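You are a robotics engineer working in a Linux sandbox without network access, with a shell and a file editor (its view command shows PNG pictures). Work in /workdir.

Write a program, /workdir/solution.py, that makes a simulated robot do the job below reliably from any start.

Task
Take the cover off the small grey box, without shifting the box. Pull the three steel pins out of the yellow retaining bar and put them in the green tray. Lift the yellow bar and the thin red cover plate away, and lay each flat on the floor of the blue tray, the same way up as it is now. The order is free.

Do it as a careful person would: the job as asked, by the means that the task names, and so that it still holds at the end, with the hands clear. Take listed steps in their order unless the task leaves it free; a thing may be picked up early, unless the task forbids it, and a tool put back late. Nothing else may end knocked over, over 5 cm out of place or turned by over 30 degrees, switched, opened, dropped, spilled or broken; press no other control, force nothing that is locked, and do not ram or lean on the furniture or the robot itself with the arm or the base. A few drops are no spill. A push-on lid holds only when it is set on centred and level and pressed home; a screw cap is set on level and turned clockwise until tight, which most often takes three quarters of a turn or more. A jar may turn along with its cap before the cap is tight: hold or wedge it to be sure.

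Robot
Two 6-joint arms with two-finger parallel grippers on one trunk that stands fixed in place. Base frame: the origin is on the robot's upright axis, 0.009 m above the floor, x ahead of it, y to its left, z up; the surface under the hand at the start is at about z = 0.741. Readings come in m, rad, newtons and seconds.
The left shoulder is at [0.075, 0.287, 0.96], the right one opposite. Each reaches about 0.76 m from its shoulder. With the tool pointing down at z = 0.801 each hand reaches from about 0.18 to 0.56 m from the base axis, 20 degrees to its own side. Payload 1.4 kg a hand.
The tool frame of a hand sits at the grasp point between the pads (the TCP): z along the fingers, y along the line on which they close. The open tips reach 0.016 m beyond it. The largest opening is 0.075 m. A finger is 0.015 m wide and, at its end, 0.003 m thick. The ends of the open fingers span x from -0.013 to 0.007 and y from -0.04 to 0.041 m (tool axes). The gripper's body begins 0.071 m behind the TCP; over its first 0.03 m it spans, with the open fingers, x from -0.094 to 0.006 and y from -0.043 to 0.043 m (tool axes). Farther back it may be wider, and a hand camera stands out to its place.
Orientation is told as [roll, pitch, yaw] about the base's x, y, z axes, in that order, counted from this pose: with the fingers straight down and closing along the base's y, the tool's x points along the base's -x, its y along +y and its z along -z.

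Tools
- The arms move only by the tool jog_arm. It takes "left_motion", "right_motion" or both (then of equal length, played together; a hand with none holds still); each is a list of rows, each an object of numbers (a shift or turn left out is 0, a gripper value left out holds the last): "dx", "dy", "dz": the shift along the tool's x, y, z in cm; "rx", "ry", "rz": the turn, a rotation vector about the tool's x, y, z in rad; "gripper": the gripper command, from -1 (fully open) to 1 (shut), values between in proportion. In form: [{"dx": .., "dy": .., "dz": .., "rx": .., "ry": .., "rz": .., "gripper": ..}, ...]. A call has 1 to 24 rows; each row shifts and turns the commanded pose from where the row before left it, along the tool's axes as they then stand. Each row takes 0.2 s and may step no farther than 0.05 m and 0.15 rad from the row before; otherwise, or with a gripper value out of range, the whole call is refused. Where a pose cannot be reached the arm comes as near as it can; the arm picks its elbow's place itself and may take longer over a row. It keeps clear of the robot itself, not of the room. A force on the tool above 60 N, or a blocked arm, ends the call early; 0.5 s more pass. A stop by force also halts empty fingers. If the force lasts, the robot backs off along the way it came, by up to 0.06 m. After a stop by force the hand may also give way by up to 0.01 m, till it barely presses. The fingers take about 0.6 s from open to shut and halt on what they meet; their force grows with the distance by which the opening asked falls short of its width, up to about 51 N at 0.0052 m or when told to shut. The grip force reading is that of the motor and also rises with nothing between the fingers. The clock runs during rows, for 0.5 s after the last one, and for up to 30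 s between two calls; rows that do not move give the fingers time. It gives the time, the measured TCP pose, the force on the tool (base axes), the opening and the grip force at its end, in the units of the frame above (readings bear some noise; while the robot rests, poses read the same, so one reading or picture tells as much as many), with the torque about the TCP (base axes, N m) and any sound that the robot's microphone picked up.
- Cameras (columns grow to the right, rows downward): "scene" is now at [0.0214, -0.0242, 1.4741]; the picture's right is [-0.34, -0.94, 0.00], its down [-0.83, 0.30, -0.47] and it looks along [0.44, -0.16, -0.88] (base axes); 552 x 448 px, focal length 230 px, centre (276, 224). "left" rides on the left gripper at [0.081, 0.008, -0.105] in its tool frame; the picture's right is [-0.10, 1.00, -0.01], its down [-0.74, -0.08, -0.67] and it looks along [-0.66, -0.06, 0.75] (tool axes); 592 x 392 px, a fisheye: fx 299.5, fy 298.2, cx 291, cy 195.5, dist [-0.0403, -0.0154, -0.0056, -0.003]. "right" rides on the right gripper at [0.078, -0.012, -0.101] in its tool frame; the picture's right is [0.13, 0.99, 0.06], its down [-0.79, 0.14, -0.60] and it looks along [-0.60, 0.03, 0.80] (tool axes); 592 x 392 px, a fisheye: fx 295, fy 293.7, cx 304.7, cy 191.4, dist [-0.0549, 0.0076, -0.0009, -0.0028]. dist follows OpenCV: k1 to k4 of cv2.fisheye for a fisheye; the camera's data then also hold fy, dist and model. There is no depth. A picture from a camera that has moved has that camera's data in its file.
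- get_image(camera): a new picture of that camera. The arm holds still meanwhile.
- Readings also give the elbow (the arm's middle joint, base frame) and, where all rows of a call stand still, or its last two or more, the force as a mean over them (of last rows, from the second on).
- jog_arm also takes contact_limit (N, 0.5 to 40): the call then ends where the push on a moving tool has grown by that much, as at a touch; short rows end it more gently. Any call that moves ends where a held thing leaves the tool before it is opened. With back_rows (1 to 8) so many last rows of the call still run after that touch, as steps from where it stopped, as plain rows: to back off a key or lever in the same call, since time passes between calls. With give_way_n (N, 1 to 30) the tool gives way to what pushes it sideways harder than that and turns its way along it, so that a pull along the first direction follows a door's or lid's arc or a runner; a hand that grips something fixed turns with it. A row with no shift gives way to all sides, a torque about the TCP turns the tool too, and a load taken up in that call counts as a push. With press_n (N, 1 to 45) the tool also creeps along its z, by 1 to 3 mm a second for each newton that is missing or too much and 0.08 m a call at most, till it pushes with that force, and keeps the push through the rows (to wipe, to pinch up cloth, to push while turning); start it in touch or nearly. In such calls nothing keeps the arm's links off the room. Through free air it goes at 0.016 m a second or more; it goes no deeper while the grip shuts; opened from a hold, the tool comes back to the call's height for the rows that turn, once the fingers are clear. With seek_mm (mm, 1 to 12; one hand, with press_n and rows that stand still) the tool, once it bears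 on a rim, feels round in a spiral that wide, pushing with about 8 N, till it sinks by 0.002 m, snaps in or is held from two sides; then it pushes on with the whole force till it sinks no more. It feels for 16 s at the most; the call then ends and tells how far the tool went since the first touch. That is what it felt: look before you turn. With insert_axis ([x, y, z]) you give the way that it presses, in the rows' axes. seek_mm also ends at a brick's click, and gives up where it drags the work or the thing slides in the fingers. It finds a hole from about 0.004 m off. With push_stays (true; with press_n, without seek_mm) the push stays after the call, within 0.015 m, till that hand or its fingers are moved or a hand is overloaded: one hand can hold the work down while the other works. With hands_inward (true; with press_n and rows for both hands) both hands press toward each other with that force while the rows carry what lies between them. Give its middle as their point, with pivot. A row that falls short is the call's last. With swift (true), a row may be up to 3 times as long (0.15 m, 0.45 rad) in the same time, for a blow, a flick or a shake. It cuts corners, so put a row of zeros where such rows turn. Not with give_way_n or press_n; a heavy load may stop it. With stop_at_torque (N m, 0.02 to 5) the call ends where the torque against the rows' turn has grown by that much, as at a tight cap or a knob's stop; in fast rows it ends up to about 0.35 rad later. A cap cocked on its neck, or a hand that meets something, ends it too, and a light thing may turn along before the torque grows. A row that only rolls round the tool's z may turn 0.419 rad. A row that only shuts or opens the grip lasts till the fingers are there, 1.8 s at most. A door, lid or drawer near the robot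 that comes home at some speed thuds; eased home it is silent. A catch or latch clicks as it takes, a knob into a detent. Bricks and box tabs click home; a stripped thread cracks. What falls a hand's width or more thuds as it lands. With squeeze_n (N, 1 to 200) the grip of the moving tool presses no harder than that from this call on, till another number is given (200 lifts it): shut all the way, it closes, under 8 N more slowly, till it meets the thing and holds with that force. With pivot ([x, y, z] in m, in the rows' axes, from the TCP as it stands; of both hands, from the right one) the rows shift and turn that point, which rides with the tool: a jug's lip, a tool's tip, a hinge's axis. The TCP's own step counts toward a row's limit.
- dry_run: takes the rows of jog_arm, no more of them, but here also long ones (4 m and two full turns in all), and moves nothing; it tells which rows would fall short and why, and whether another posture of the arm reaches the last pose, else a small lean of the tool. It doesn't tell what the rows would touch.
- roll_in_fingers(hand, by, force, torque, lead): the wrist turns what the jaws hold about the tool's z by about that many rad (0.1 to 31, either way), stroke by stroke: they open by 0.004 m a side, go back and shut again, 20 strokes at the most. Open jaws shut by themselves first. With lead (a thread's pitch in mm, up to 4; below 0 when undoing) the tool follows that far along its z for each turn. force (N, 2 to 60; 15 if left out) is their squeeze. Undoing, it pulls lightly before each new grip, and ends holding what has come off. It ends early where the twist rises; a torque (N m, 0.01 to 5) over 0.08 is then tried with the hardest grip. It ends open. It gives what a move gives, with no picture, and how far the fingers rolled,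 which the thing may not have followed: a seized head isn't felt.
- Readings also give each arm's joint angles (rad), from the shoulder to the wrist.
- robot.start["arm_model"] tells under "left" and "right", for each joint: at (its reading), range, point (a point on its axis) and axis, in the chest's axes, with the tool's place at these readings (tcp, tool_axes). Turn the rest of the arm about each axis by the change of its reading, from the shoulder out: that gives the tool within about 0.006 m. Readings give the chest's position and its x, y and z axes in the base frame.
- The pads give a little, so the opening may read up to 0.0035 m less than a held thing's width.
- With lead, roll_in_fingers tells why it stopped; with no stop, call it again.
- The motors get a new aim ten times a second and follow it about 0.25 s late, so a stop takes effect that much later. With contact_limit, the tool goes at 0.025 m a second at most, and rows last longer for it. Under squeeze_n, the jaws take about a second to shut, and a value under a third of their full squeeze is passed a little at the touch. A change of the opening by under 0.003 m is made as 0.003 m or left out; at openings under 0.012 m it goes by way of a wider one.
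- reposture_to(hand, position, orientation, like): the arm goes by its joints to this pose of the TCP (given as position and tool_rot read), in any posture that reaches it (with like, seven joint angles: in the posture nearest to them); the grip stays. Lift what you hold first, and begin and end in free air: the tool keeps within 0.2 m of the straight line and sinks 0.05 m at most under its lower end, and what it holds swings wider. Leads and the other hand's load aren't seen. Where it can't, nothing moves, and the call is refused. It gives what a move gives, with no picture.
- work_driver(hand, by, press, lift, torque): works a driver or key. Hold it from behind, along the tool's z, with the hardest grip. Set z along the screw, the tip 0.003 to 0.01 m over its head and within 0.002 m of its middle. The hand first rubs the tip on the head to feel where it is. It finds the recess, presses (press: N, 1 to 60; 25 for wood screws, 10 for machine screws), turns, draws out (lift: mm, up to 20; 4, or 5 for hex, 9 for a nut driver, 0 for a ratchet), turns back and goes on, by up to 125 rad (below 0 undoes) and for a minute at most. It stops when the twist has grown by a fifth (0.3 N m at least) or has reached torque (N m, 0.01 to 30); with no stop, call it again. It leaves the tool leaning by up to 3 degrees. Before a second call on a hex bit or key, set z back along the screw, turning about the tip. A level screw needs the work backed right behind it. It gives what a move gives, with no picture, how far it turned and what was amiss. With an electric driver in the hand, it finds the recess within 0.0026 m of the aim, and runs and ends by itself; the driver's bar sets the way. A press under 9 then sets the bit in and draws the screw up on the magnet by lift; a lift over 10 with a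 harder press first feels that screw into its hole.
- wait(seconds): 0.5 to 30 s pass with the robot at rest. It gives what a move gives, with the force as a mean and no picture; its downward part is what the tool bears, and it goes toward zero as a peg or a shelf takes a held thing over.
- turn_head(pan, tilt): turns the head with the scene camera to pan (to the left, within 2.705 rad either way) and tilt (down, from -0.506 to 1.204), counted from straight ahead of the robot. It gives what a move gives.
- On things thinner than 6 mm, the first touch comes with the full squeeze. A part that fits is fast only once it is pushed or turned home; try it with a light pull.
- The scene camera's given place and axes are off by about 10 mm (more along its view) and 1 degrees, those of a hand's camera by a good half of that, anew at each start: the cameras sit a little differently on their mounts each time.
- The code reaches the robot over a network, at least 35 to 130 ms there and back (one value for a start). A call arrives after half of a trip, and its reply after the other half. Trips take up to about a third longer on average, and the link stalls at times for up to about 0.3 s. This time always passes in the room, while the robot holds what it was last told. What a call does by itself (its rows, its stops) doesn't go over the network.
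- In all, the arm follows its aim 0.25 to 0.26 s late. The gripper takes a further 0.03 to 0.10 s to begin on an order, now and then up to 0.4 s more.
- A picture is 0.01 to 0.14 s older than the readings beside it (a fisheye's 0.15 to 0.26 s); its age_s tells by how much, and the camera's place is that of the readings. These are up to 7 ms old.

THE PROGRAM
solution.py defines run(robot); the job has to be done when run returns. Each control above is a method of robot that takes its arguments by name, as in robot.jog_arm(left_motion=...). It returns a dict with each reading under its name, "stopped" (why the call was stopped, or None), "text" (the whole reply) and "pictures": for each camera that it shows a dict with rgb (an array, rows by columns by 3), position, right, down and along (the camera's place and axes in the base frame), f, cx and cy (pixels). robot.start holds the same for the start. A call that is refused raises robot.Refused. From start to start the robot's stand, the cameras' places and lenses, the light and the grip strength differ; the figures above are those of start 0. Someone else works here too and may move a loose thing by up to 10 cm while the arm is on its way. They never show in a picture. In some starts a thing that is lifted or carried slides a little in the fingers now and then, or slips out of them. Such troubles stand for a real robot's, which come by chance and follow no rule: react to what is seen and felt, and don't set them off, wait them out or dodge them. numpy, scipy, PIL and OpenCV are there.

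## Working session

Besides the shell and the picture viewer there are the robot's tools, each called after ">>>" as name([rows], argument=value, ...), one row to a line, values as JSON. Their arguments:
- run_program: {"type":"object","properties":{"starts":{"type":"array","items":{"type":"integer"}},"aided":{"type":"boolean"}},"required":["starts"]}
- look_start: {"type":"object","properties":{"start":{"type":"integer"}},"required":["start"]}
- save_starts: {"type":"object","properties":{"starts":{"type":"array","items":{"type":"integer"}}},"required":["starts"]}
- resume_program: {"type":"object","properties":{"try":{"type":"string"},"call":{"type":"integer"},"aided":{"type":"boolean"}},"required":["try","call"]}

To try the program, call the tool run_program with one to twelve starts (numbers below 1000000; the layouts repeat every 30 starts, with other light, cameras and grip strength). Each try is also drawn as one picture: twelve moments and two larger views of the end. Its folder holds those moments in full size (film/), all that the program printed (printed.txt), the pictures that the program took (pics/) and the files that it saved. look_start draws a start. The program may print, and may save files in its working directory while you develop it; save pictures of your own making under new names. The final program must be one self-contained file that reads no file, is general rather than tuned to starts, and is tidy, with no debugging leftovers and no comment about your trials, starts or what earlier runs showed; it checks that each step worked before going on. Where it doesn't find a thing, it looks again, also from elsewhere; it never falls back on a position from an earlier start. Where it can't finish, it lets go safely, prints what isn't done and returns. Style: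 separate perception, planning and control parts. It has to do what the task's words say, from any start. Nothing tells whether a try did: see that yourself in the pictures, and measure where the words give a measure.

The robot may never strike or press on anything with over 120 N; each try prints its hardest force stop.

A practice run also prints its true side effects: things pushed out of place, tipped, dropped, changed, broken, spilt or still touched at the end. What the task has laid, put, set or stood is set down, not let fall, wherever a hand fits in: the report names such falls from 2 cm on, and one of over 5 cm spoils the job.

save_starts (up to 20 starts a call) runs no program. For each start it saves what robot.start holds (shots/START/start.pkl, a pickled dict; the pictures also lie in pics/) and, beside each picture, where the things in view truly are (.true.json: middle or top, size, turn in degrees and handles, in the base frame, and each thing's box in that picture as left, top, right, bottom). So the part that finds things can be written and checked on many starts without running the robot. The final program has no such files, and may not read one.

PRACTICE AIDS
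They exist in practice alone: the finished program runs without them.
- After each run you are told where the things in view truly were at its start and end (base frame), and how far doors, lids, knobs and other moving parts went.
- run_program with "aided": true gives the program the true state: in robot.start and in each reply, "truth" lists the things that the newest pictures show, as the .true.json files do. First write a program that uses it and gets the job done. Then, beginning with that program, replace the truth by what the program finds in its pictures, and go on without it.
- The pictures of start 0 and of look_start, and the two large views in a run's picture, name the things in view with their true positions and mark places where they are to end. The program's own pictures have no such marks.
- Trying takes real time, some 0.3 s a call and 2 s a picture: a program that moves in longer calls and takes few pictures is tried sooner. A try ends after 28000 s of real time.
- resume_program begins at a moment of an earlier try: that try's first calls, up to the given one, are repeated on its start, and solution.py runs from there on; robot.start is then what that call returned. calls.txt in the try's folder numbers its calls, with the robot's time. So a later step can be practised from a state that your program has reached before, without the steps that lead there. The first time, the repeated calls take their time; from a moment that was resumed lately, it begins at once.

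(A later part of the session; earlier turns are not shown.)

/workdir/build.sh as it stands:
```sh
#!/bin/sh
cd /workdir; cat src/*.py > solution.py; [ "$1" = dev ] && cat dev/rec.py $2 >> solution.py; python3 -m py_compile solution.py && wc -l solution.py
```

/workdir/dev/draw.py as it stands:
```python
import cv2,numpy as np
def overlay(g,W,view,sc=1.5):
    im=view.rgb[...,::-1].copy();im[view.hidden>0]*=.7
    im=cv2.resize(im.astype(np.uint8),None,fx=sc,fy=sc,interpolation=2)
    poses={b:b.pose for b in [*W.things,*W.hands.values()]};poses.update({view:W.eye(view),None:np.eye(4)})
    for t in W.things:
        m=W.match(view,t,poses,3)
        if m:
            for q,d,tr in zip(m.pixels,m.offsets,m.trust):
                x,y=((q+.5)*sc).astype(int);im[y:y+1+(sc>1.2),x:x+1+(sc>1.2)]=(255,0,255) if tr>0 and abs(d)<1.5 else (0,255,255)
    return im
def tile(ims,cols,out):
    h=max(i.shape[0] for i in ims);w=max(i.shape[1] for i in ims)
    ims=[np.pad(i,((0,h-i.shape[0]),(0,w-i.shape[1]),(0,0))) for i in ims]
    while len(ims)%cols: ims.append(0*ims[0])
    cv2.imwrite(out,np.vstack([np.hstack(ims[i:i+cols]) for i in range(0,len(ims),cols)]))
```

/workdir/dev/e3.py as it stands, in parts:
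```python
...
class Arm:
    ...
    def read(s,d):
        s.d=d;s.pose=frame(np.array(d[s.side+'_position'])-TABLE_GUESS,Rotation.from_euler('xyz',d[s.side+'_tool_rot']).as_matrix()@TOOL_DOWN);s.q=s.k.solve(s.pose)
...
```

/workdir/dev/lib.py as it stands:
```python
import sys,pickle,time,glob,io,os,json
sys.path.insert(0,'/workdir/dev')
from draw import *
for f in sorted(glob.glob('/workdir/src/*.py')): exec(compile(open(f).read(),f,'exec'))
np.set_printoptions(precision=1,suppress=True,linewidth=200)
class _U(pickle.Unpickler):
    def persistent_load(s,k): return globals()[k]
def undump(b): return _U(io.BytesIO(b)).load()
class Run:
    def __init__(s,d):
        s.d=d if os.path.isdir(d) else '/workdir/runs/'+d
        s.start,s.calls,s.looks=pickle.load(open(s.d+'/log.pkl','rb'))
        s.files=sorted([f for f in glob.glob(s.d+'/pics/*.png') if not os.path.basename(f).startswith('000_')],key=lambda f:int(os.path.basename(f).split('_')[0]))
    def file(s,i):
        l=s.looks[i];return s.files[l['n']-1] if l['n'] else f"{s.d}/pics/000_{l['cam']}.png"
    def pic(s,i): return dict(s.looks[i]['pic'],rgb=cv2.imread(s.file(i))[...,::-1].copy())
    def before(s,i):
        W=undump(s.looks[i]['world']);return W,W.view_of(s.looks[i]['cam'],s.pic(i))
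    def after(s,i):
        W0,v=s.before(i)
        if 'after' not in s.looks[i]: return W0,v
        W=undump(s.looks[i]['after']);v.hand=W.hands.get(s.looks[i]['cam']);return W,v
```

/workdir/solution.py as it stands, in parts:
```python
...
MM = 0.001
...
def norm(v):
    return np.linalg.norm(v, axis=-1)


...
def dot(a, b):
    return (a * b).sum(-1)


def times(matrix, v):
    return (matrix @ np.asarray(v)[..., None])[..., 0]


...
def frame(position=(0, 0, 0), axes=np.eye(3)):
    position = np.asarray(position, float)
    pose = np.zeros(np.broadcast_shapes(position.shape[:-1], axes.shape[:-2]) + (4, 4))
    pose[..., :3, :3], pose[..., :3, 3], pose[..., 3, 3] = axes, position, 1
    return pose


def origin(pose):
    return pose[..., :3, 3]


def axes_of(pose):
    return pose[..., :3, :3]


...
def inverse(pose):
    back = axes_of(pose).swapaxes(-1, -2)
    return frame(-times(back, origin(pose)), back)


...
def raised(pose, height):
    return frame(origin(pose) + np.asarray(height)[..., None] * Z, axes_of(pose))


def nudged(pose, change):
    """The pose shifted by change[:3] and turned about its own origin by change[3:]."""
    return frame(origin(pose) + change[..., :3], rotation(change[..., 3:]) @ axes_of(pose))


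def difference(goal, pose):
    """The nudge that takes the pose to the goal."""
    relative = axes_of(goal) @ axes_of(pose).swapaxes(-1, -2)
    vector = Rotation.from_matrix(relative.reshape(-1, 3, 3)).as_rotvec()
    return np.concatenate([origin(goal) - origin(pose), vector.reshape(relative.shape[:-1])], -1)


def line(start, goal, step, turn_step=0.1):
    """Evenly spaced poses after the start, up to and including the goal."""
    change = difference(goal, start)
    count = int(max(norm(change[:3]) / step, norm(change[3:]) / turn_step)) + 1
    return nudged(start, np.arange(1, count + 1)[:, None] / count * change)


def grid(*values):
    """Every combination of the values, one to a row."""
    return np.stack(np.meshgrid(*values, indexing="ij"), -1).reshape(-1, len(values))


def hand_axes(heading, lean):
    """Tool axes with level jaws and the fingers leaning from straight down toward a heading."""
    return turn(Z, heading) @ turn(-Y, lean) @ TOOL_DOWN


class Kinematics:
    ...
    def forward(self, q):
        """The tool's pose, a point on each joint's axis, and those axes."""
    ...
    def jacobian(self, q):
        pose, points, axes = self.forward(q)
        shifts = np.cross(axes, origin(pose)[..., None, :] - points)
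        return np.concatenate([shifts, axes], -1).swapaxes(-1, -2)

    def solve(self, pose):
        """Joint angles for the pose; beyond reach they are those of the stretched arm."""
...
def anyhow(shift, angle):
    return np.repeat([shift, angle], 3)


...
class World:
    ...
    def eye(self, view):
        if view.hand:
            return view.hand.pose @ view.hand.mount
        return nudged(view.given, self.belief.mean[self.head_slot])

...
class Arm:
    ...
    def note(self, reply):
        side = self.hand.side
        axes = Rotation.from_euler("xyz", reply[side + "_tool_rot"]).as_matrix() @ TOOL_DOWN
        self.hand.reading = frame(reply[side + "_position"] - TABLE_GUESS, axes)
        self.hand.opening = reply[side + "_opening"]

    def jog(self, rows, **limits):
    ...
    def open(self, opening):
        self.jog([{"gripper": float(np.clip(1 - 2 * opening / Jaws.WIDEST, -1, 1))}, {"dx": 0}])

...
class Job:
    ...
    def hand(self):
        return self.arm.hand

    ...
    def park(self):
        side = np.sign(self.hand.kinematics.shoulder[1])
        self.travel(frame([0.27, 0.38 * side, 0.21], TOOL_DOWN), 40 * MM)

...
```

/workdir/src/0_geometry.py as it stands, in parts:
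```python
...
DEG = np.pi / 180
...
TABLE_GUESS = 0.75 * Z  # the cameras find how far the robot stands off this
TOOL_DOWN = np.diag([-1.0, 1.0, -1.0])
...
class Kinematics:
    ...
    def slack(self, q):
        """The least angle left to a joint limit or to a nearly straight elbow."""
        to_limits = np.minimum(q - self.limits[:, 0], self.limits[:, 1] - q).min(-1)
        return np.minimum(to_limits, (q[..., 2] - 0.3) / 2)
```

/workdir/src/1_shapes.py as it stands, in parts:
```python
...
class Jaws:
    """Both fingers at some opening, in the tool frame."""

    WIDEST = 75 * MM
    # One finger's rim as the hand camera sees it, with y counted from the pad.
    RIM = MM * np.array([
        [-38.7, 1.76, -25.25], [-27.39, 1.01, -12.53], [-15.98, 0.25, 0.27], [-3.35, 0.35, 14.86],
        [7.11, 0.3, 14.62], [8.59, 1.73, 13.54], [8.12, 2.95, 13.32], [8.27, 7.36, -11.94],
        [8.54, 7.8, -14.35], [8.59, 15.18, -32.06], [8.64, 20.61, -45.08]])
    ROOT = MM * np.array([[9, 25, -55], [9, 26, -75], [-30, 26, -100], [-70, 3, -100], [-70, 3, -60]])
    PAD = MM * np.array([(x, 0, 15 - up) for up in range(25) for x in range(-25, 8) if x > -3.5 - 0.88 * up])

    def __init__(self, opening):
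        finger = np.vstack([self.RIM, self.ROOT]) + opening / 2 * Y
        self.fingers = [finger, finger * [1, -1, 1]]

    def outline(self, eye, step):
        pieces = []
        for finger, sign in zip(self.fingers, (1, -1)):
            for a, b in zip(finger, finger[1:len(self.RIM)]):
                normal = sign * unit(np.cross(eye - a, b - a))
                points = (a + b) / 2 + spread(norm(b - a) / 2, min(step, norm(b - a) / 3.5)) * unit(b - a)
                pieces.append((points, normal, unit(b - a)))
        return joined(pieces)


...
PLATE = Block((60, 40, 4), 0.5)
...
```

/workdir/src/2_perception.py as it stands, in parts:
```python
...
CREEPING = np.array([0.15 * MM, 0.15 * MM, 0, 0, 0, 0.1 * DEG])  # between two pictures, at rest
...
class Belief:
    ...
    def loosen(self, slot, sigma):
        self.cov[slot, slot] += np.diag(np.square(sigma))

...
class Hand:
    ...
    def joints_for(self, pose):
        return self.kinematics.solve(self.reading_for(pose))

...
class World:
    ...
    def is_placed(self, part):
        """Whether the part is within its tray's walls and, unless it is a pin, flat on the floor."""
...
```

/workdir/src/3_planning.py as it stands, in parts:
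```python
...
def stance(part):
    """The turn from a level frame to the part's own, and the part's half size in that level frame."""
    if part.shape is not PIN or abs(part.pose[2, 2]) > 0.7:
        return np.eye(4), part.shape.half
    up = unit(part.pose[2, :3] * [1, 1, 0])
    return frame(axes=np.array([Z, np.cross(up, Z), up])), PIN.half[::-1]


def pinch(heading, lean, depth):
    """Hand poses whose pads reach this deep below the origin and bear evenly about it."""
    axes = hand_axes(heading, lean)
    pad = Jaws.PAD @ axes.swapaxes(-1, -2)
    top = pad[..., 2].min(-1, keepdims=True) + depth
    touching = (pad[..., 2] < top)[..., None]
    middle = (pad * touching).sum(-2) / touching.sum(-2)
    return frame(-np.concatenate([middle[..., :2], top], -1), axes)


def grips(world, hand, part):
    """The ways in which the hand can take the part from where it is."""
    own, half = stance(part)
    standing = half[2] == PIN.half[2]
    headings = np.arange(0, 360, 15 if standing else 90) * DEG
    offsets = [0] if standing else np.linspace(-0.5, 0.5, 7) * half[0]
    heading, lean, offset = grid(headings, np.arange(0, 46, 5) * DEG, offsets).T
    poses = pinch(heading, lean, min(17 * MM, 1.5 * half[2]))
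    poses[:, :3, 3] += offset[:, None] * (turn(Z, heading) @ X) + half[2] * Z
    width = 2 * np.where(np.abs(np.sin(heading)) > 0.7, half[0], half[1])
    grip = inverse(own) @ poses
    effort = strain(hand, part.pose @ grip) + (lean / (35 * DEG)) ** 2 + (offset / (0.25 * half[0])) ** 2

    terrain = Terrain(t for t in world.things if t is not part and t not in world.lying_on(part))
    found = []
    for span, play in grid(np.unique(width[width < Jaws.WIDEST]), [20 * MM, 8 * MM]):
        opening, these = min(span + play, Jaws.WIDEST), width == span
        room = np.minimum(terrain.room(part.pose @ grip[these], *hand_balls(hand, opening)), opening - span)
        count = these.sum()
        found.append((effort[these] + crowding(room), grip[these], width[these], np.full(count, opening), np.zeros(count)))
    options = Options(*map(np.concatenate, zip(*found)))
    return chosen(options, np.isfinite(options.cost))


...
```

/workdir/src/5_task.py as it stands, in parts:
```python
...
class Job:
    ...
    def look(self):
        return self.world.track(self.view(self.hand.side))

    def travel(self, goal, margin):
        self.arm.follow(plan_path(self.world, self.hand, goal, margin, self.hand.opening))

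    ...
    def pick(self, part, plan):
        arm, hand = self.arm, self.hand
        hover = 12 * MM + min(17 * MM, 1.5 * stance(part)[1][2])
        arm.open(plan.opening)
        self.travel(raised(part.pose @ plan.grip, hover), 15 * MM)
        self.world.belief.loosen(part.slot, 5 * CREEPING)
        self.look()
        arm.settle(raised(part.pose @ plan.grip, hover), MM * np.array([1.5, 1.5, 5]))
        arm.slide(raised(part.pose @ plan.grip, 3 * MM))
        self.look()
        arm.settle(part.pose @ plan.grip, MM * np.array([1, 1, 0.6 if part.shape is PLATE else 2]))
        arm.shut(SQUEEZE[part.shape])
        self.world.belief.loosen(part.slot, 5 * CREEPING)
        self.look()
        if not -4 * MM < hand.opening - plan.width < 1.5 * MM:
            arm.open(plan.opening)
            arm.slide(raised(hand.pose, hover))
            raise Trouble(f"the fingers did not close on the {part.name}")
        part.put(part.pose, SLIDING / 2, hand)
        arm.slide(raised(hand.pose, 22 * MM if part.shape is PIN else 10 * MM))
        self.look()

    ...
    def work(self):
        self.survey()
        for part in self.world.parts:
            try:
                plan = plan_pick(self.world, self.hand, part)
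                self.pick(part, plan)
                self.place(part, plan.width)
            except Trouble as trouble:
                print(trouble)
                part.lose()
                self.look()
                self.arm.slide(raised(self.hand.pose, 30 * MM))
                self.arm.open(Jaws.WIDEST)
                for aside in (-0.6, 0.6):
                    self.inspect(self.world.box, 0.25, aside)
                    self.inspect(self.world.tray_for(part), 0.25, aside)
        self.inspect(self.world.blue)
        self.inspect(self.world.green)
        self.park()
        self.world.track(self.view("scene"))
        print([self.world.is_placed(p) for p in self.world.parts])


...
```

View /workdir/v/a.png

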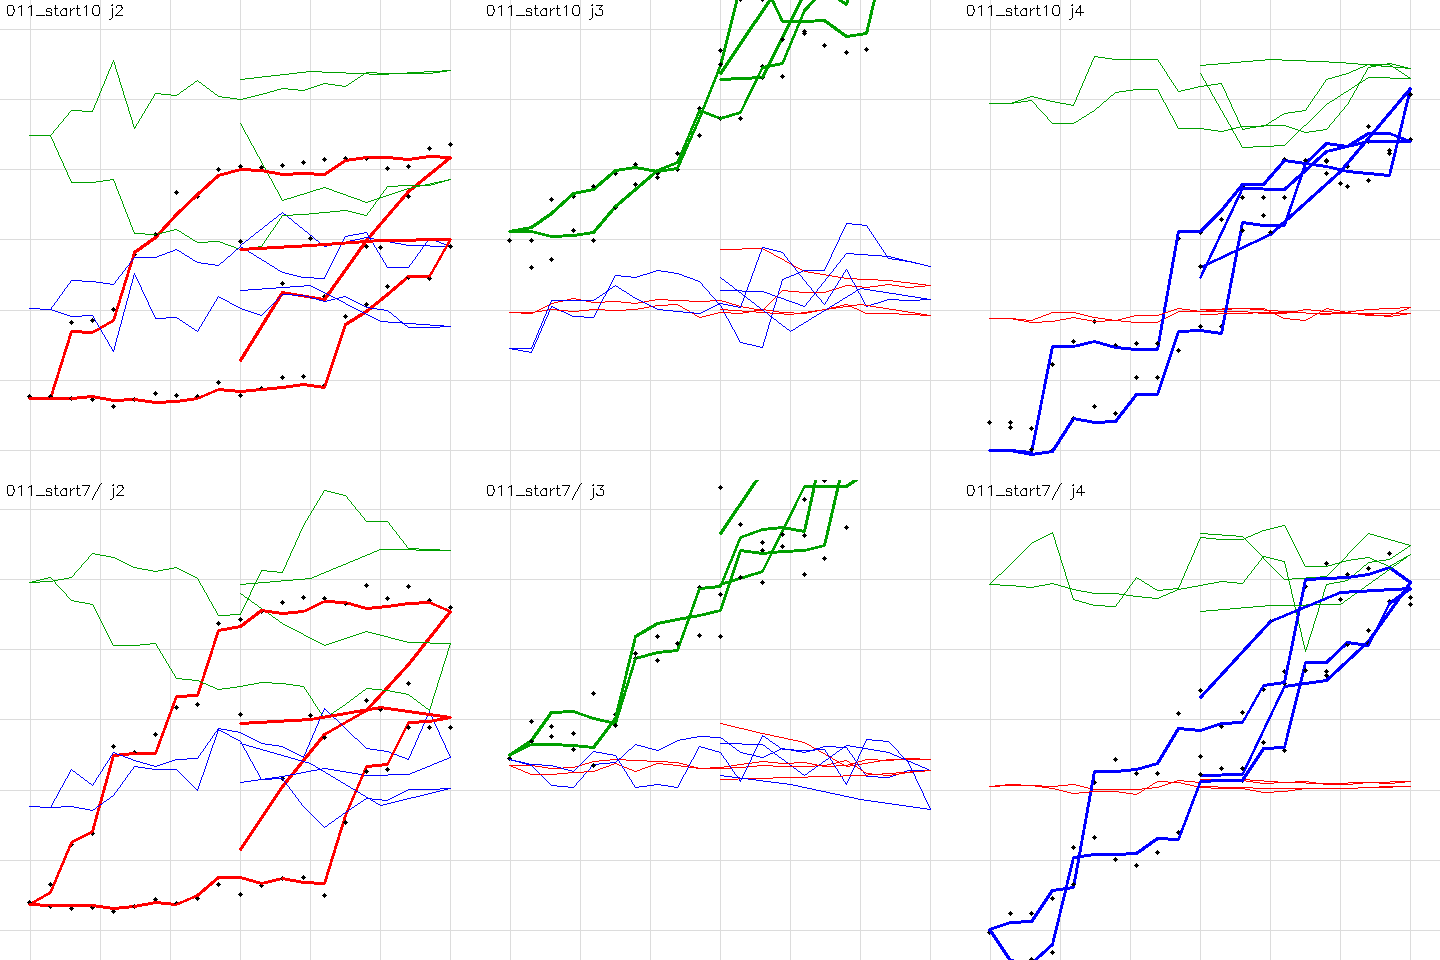

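```bash
cd /workdir && cat > dev/e4.py <<'E'
class Arm2(Arm):
    def init(s): s.x=np.array([np.zeros(6),np.array([3,15,6,6,6,4.5])/1e3]).T;s.P=np.tile(np.diag([.012,.003])**2,(6,1,1));s.LOG=[]
    def rest(s):
        for _ in range(4):
            b=s.hand.reading;s.note(s.robot.wait(seconds=.5))
            if norm(origin(b)-origin(s.hand.reading))<.5*MM: break
    def drive(s,path,free=True,relax=0,taut=True,dither=False):
        here=s.kinematics.solve(s.hand.reading);last,way,aims=here,np.zeros(6),[];bias,band=s.x.T
        for q in path:
            mv=np.abs(q-last)>4e-4;last,way=np.where(mv,q,last),np.where(mv,np.sign(q-last),way);aims.append(q+bias+way*band)
        if taut: aims=[here+bias+.7*(aims[0]-path[0]-bias)]+aims
        if relax: aims+=[aims[-1]]*relax+[path[-1]+bias]
        rows=[]
        for aim in s.kinematics.forward(np.array(aims))[0]:
            for pose in line(s.command,aim,.045,.14):
                rows.append(dict(zip(s.ROW_KEYS,(difference(inverse(s.command)@pose,np.eye(4))*anyhow(100,1)).tolist())));s.command=pose
        s.jog(rows);s.rest();e=path[-1]-s.kinematics.solve(s.hand.reading);s.LOG.append((here,path[-1],way,e,s.x.copy(),len(path),relax))
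        if free:
            s.P[:,0,0]+=(.0007+.008*norm(path[-1]-here))**2
            H=np.stack([np.abs(way),way],1);PH=times(s.P,H);K=PH/(dot(H,PH)+.004**2)[:,None];s.x+=K*e[:,None];s.P-=K[:,:,None]*PH[:,None]
    def fine(s,goal,**kw):
        W=np.diag(anyhow(1,.1));y=axes_of(goal)[:,1];W[3:,3:]-=.06*np.outer(y,y);W[:3,:3]=np.diag([.5,.5,1]);subsets=grid(*[(0,1)]*6)[1:]
        error=W@difference(goal,s.hand.pose);here=s.kinematics.solve(s.hand.reading);effect=W@s.kinematics.jacobian(here)*subsets[:,None];back=effect.swapaxes(1,2)
        steps=times(np.linalg.inv(back@effect+1e-4*np.eye(6)),back@error);scatter=np.square(effect*np.array([1,3,2,2,1.5,1])/1e3).sum((1,2))
        s.drive([here+steps[np.argmin(norm(error-times(effect,steps))**2+.3*scatter)]],**kw)
def run(robot):
    import pickle
    job=Job(robot);OUT=[];rng=np.random.default_rng(0)
    job.arm=job.arms['left'];job.park()
    h=job.world.hands['right'];A=Arm2(robot,h);A.init();K=h.kinematics
    for i in range(20):
        g=frame(np.array([.49,-.02,.16])+rng.uniform(-1,1,3)*.02,hand_axes(.8,.5));m=i%4
        A.drive(K.solve(line(h.pose,raised(g,.015),.02)));A.drive(K.solve(line(h.pose,g,.005)));o=[difference(h.pose,g)];off=np.zeros(6)
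        for k in range(5):
            if m<2: A.fine(g,relax=3*m)
            else:
                if k: off-=.7*o[-1]
                a=nudged(g,off);up=raised(a,.012);A.drive(K.solve(np.concatenate([line(h.pose,up,.007),[up,up],line(up,a,[.0041,.00151][m-2])])),free=False)
            o.append(difference(h.pose,g))
        p=h.pose;A.open([.04,.06][i%2]);o.append(difference(h.pose,p));OUT.append((m,np.array(o)))
    pickle.dump((OUT,A.LOG),open('fine.pkl','wb'))
E
cat src/*.py dev/e4.py > solution.py
cat > t_m.py <<'E'
import sys; sys.path.insert(0,'dev')
from lib import *
ALL=[]
rms=lambda a:np.sqrt(np.mean(np.square(a),0))*1e3
for f in sorted(glob.glob(f'runs/{sys.argv[1]}*/fine.pkl')):
    O,L=pickle.load(open(f,'rb'));print(f,'bias,band',*L[-1][4].T*1e3);ALL+=O
    for m in range(4):
        E=np.array([o for k,o in O if k==m]);print('  ',m,'z',rms(E[:,:,2]),'xy',rms(norm(E[:,:,:2])),'rot',rms(norm(E[:,-2,3:])).round(1))
for m in range(4):
    E=np.array([o for k,o in ALL if k==m]);print(m,'z',rms(E[:,:,2]),'xy',rms(norm(E[:,:,:2])),'hit',np.mean(np.abs(E[:,1:-1,2])<.0007).round(2))
E
```

```text
(no output)
```

>>> run_program(starts=[7,10,13,3], aided=true)

```text
start 7: the program ran to its end; ended at 463 s after 327 calls; force stops 0; side effects: none; picture: runs/012_start7/film.png
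truly, at the start (base frame, m): dowel pin middle [0.541, 0.029, 0.834], turned -134.0 degrees; pass tray top [0.409, 0.08, 0.752], turned -44.0 degrees; dowel pin middle [0.463, -0.051, 0.834], turned -134.0 degrees; dowel pin holder middle [0.502, -0.011, 0.82], turned -134.0 degrees; workpiece tray top [0.617, -0.123, 0.752], turned -134.0 degrees; blank plate middle [0.502, -0.011, 0.81], turned -134.0 degrees; controller module middle [0.502, -0.011, 0.778], turned -44.0 degrees; pass tray middle [0.409, 0.08, 0.76], turned -44.0 degrees; workpiece tray middle [0.617, -0.123, 0.755], turned -134.0 degrees; cap screw middle [0.629, 0.177, 0.755], turned 172.0 degrees
truly, at the end (base frame, m): dowel pin middle [0.541, 0.029, 0.834], turned -134.0 degrees; pass tray top [0.409, 0.08, 0.752], turned -44.0 degrees; dowel pin middle [0.502, -0.011, 0.834], turned -134.0 degrees; dowel pin middle [0.463, -0.051, 0.834], turned -134.0 degrees; dowel pin holder middle [0.502, -0.011, 0.82], turned -134.0 degrees; workpiece tray top [0.617, -0.123, 0.752], turned -134.0 degrees; blank plate middle [0.502, -0.011, 0.81], turned -134.0 degrees; controller module middle [0.502, -0.011, 0.778], turned -44.0 degrees; workpiece tray middle [0.617, -0.123, 0.755], turned -134.0 degrees; pass tray middle [0.409, 0.08, 0.76], turned -44.0 degrees; cap screw middle [0.629, 0.177, 0.755], turned 172.0 degrees

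start 10: the program ran to its end; ended at 456 s after 317 calls; force stops 0; side effects: none; picture: runs/012_start10/film.png
truly, at the start (base frame, m): dowel pin middle [0.563, 0.058, 0.845], turned -133.0 degrees; pass tray top [0.43, 0.107, 0.763], turned -43.0 degrees; dowel pin holder middle [0.525, 0.018, 0.831], turned -133.0 degrees; workpiece tray top [0.641, -0.092, 0.763], turned -133.0 degrees; blank plate middle [0.525, 0.018, 0.821], turned -133.0 degrees; controller module middle [0.525, 0.018, 0.789], turned -43.0 degrees; pass tray middle [0.43, 0.107, 0.771], turned -43.0 degrees; cap screw middle [0.563, 0.199, 0.766], turned -154.0 degrees; workpiece tray middle [0.641, -0.092, 0.766], turned -133.0 degrees
truly, at the end (base frame, m): dowel pin middle [0.563, 0.058, 0.845], turned -133.0 degrees; pass tray top [0.43, 0.107, 0.763], turned -43.0 degrees; dowel pin middle [0.525, 0.018, 0.845], turned -133.0 degrees; dowel pin middle [0.487, -0.023, 0.845], turned -133.0 degrees; dowel pin holder middle [0.525, 0.018, 0.831], turned -133.0 degrees; workpiece tray top [0.641, -0.092, 0.763], turned -133.0 degrees; blank plate middle [0.525, 0.018, 0.821], turned -133.0 degrees; controller module middle [0.525, 0.018, 0.789], turned -43.0 degrees; workpiece tray middle [0.641, -0.092, 0.766], turned -133.0 degrees; pass tray middle [0.43, 0.107, 0.771], turned -43.0 degrees; cap screw middle [0.563, 0.199, 0.766], turned -154.0 degrees

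start 13: the program ran to its end; ended at 461 s after 318 calls; force stops 0; side effects: none; picture: runs/012_start13/film.png
truly, at the start (base frame, m): dowel pin middle [0.525, 0.04, 0.831], turned -130.0 degrees; pass tray top [0.389, 0.081, 0.749], turned -40.0 degrees; dowel pin middle [0.489, -0.003, 0.831], turned -130.0 degrees; dowel pin middle [0.453, -0.046, 0.831], turned -130.0 degrees; dowel pin holder middle [0.489, -0.003, 0.817], turned -130.0 degrees; workpiece tray top [0.612, -0.105, 0.749], turned -130.0 degrees; blank plate middle [0.489, -0.003, 0.807], turned -130.0 degrees; controller module middle [0.489, -0.003, 0.775], turned -40.0 degrees; pass tray middle [0.389, 0.081, 0.757], turned -40.0 degrees; cap screw middle [0.52, 0.241, 0.752], turned -153.0 degrees; workpiece tray middle [0.612, -0.105, 0.752], turned -130.0 degrees
truly, at the end (base frame, m): dowel pin middle [0.525, 0.04, 0.831], turned -130.0 degrees; pass tray top [0.389, 0.081, 0.749], turned -40.0 degrees; dowel pin middle [0.489, -0.003, 0.831], turned -130.0 degrees; dowel pin middle [0.453, -0.046, 0.831], turned -130.0 degrees; dowel pin holder middle [0.489, -0.003, 0.817], turned -130.0 degrees; workpiece tray top [0.612, -0.105, 0.749], turned -130.0 degrees; blank plate middle [0.489, -0.003, 0.807], turned -130.0 degrees; controller module middle [0.489, -0.003, 0.775], turned -40.0 degrees; workpiece tray middle [0.612, -0.105, 0.752], turned -130.0 degrees; pass tray middle [0.389, 0.081, 0.757], turned -40.0 degrees; cap screw middle [0.52, 0.241, 0.752], turned -153.0 degrees

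start 3: the program ran to its end; ended at 461 s after 322 calls; force stops 0; side effects: none; picture: runs/012_start3/film.png
truly, at the start (base frame, m): dowel pin middle [0.532, -0.037, 0.83], turned -139.0 degrees; pass tray top [0.405, 0.025, 0.748], turned -49.0 degrees; dowel pin holder middle [0.49, -0.074, 0.816], turned -139.0 degrees; workpiece tray top [0.594, -0.195, 0.748], turned -139.0 degrees; blank plate middle [0.49, -0.074, 0.806], turned -139.0 degrees; controller module middle [0.49, -0.074, 0.774], turned -49.0 degrees; pass tray middle [0.405, 0.025, 0.757], turned -49.0 degrees; workpiece tray middle [0.594, -0.195, 0.751], turned -139.0 degrees; cap screw middle [0.593, 0.157, 0.752], turned -111.0 degrees
truly, at the end (base frame, m): dowel pin middle [0.532, -0.037, 0.83], turned -139.0 degrees; pass tray top [0.405, 0.025, 0.748], turned -49.0 degrees; dowel pin middle [0.49, -0.074, 0.83], turned -139.0 degrees; dowel pin middle [0.447, -0.11, 0.83], turned -139.0 degrees; dowel pin holder middle [0.49, -0.074, 0.816], turned -139.0 degrees; workpiece tray top [0.594, -0.195, 0.748], turned -139.0 degrees; blank plate middle [0.49, -0.074, 0.806], turned -139.0 degrees; controller module middle [0.49, -0.074, 0.774], turned -49.0 degrees; pass tray middle [0.405, 0.025, 0.757], turned -49.0 degrees; workpiece tray middle [0.594, -0.195, 0.751], turned -139.0 degrees; cap screw middle [0.593, 0.157, 0.752], turned -111.0 degrees
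```

```bash
cd /workdir && OMP_NUM_THREADS=1 python3 t_m.py 012
```

```text
runs/012_start10/fine.pkl bias,band [ -2.9 -16.7  29.8 -18.8  -2.3  -1.7] [ 3.  13.6  5.7  5.   5.1  3.4]
   0 z [1.4 1.6 1.6 1.6 1.6 1.2 0.1] xy [1.3 0.8 1.2 1.2 1.1 1.2 0.4] rot 8.1
   1 z [1.6 0.9 0.4 0.6 1.  0.6 0. ] xy [1.2 1.1 1.4 0.8 0.7 0.8 0.3] rot 2.6
   2 z [1.9 1.1 0.9 0.7 2.5 2.5 1.5] xy [1.2 1.3 1.4 1.5 1.3 1.5 0.6] rot 7.1
   3 z [1.2 1.2 0.5 2.  1.6 1.3 1.7] xy [0.8 1.5 1.2 1.9 1.3 1.3 0.3] rot 4.4
runs/012_start13/fine.pkl bias,band [ -2.1 -14.3  25.1 -12.5   0.1  -1.1] [ 2.7 12.9  7.1  6.3  4.9  4.4]
   0 z [2.  0.8 1.  1.3 1.2 1.4 0.8] xy [1.2 1.3 1.6 0.9 0.8 1.1 0.4] rot 6.6
   1 z [1.4 0.8 1.2 1.5 1.1 1.1 0.2] xy [1.3 0.8 0.8 0.8 0.9 0.9 0.7] rot 4.0
   2 z [1.6 2.3 1.7 0.8 1.2 1.4 0.5] xy [1.3 1.  1.1 1.5 1.2 1.4 0.2] rot 5.4
   3 z [1.6 0.8 1.5 1.3 2.9 1.9 0.9] xy [1.1 1.2 2.  1.5 2.  1.5 0.3] rot 7.6
runs/012_start3/fine.pkl bias,band [-1.9 -9.7 15.  -9.3 -3.9 -1.9] [ 3.9 14.7  7.5  5.9  4.5  3.9]
   0 z [0.9 1.9 1.2 0.6 1.4 0.5 0.2] xy [0.8 1.  0.7 1.3 1.6 1.1 0.7] rot 4.7
   1 z [2.1 1.2 1.2 1.1 1.1 1.2 0.4] xy [1.1 0.7 1.3 0.8 0.7 0.5 1. ] rot 2.9
   2 z [2.1 0.9 1.2 0.6 1.  1.3 1.5] xy [1.1 1.  1.6 1.5 1.7 1.4 0.5] rot 6.9
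   3 z [1.7 0.5 0.8 1.  1.  1.5 0.7] xy [1.  1.1 1.5 1.7 1.4 1.1 0.6] rot 6.0
runs/012_start7/fine.pkl bias,band [  0.4 -14.8  26.5 -15.1  -0.4   3. ] [ 3.8 14.8  5.7  4.5  4.1  4.3]
   0 z [0.9 1.9 2.1 1.7 1.4 1.5 0.1] xy [0.9 1.  0.9 0.9 0.9 1.  0.4] rot 5.7
   1 z [1.5 1.2 1.6 1.5 0.6 2.1 0.2] xy [0.8 1.4 1.4 0.8 0.7 1.  0.6] rot 4.5
   2 z [1.4 1.6 1.  2.2 1.1 1.3 0.5] xy [1.  1.  1.5 1.7 1.2 0.8 0.3] rot 6.5
   3 z [1.8 1.1 1.3 2.  1.8 1.1 1.8] xy [1.2 1.  1.5 1.4 1.7 1.8 0.3] rot 7.4
0 z [1.4 1.6 1.6 1.3 1.4 1.2 0.4] xy [1.1 1.  1.2 1.1 1.1 1.1 0.5] hit 0.37
1 z [1.7 1.  1.2 1.3 1.  1.4 0.2] xy [1.1 1.  1.2 0.8 0.8 0.8 0.7] hit 0.48
2 z [1.8 1.6 1.2 1.3 1.6 1.7 1.1] xy [1.2 1.1 1.4 1.6 1.4 1.3 0.4] hit 0.38
3 z [1.6 0.9 1.1 1.7 2.  1.5 1.4] xy [1.  1.2 1.6 1.6 1.6 1.4 0.4] hit 0.39
```

```bash
cd /workdir && cat > src/4_control.py <<'E'
# --------------------------------------------------------------------------
# Control
# --------------------------------------------------------------------------

class Trouble(Exception):
    """A step did not work."""


class Lag:
    """How far each joint trails its command: a bias, plus friction in the way that it last moved."""

    def __init__(self):
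        self.values = np.transpose([np.zeros(6), [0.003, 0.014, 0.006, 0.006, 0.005, 0.004]])
        self.cov = np.tile(np.diag([0.008, 0.002]) ** 2, (6, 1, 1))

    def __call__(self, way):
        bias, friction = self.values.T
        return bias + way * friction

    def learn(self, way, shortfall, distance):
        self.cov[:, 0, 0] += (0.0007 + 0.008 * distance) ** 2
        effect = np.transpose([np.abs(way), way])
        shared = times(self.cov, effect)
        gain = shared / (dot(effect, shared) + 0.004 ** 2)[:, None]
        self.values += gain * np.clip(shortfall, -0.015, 0.015)[:, None]
        self.cov -= gain[:, :, None] * shared[:, None]


class Arm:
    """Steers one soft arm."""

    ROW_KEYS = ("dx", "dy", "dz", "rx", "ry", "rz")
    MOST_ROWS = 24
    JERKINESS = np.array([0.5, 1.6, 1.1, 1.1, 0.8, 0.5]) / 1000

    def __init__(self, robot, hand):
        self.robot, self.hand, self.kinematics, self.lag = robot, hand, hand.kinematics, Lag()
        self.restart(robot.start)

    def note(self, reply):
        side = self.hand.side
        axes = Rotation.from_euler("xyz", reply[side + "_tool_rot"]).as_matrix() @ TOOL_DOWN
        self.hand.reading = frame(reply[side + "_position"] - TABLE_GUESS, axes)
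        self.hand.opening = reply[side + "_opening"]

    def restart(self, reply):
        """Rows count from the commanded pose, so make that pose known by commanding the present one."""
        side = self.hand.side
        self.note(reply)
        self.command = self.hand.reading
        with suppress(self.robot.Refused):
            self.note(self.robot.reposture_to(
                hand=side, position=reply[side + "_position"], orientation=reply[side + "_tool_rot"]))

    def jog(self, rows, **limits):
        for first in range(0, len(rows), self.MOST_ROWS):
            reply = self.robot.jog_arm(**{self.hand.side + "_motion": rows[first:first + self.MOST_ROWS]}, **limits)
            self.note(reply)
            if reply["stopped"]:
                self.restart(reply)
                raise Trouble(reply["stopped"])

    def come_to_rest(self):
        for _ in range(5):
            before = self.hand.reading
            self.note(self.robot.wait(seconds=0.5))
            if norm(origin(self.hand.reading) - origin(before)) < 0.6 * MM:
                return

    def drive(self, path, free=True):
        """Take the joints along a path, then ease the command so that friction holds them there."""
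        here = self.kinematics.solve(self.hand.reading)
        last, ways = here, [np.zeros(6)]
        for joints in path:
            moves = np.abs(joints - last) > 4e-4
            ways.append(np.where(moves, np.sign(joints - last), ways[-1]))
            last = np.where(moves, joints, last)
        aims = path + self.lag(np.array(ways[1:]))
        aims = np.array([here + self.lag(0.7 * ways[1]), *aims, *[aims[-1]] * 3, path[-1] + self.lag(0)])
        rows = []
        for aim in self.kinematics.forward(aims)[0]:
            for pose in line(self.command, aim, 0.045, 0.14):
                row = difference(inverse(self.command) @ pose, np.eye(4)) * anyhow(100, 1)
                rows.append(dict(zip(self.ROW_KEYS, row.tolist())))
                self.command = pose
        self.jog(rows)
        self.come_to_rest()
        if free:
            self.lag.learn(ways[-1], path[-1] - self.kinematics.solve(self.hand.reading), norm(path[-1] - here))

    def follow(self, poses, free=True):
        self.drive(self.hand.joints_for(poses), free)

    def slide(self, goal, free=True):
        self.follow(line(self.hand.pose, goal, 5 * MM), free)

    def is_at(self, goal, tolerance):
        error = difference(goal, self.hand.pose)
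        return (np.abs(error[:3]) < tolerance).all() and norm(error[3:]) < 1.5 * DEG

    def settle(self, goal, tolerance, tries=5):
        """Creep up to the goal with as few joints as will do, since each one that moves does so in jerks."""
        weights, subsets = np.r_[tolerance.min() / tolerance, 0.1, 0.1, 0.1], grid(*[(0, 1)] * 6)[1:]
        for _ in range(tries):
            if self.is_at(goal, tolerance):
                return
            here, error = self.kinematics.solve(self.hand.reading), difference(goal, self.hand.pose) * weights
            effect = self.kinematics.jacobian(here) * weights[:, None] * subsets[:, None]
            back = effect.swapaxes(1, 2)
            steps = times(np.linalg.inv(back @ effect + 1e-4 * np.eye(6)), back @ error)
            cost = norm(error - times(effect, steps)) ** 2 + np.square(effect * self.JERKINESS).sum((1, 2))
            self.drive(here + steps[[cost.argmin()]])

    def open(self, opening):
        self.jog([{"gripper": float(np.clip(1 - 2 * opening / Jaws.WIDEST, -1, 1))}, {"dx": 0}])

    def shut(self, force):
        self.jog([{"gripper": 1}, {"dx": 0}, {"dx": 0}], squeeze_n=force)


E
python3 - <<'E'
def sub(f,a,b,n=1):
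    s=open(f).read();assert s.count(a)>=1,(f,a);open(f,'w').write(s.replace(a,b))
sub('/workdir/src/0_geometry.py','(q[..., 2] - 0.3) / 2','(q[..., 2] - 0.3) / 4')
sub('/workdir/src/1_shapes.py','(x, 0, 15 - up) for up in range(25) for x in range(-25, 8) if x > -3.5 - 0.88 * up','(x, 0, 16 - up) for up in range(25) for x in range(-25, 8) if x > -2.6 - 0.88 * up')
sub('/workdir/src/3_planning.py','pinch(heading, lean, min(17 * MM, 1.5 * half[2]))','pinch(heading, lean, grip_depth(part))')
sub('/workdir/src/3_planning.py','def pinch(','''def grip_depth(part):
    return min(17 * MM, 1.5 * stance(part)[1][2] - 0.5 * MM)


def pinch(''')
s=open('/workdir/src/5_task.py').read()
a=s.index('        hover = 12');b=s.index('        arm.shut(SQ')
s=s[:a]+'''        hover = 12 * MM + grip_depth(part)
        tolerance = MM * np.array([1.5, 1.5, 0.6 if part.shape is PLATE else 2])
        arm.open(plan.opening)
        self.travel(raised(part.pose @ plan.grip, hover), 15 * MM)
        self.world.belief.loosen(part.slot, 5 * CREEPING)
        self.look()
        arm.settle(raised(part.pose @ plan.grip, hover), MM * np.array([3, 3, 6]))
        arm.slide(raised(part.pose @ plan.grip, 1 * MM))
        for _ in range(4):
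            self.look()
            if arm.is_at(part.pose @ plan.grip, 1.25 * tolerance):
                break
            arm.settle(part.pose @ plan.grip, tolerance)
'''+s[b:]
open('/workdir/src/5_task.py','w').write(s)
sub('/workdir/src/5_task.py','print([self.world.is_placed(p) for p in self.world.parts])','print("Done" if all(self.world.is_placed(p) for p in self.world.parts) else "Not done", self.arm.lag.values.T[:, 1:4].ravel() * 1e3)')
E
./build.sh dev
```

```text
1293 solution.py
```

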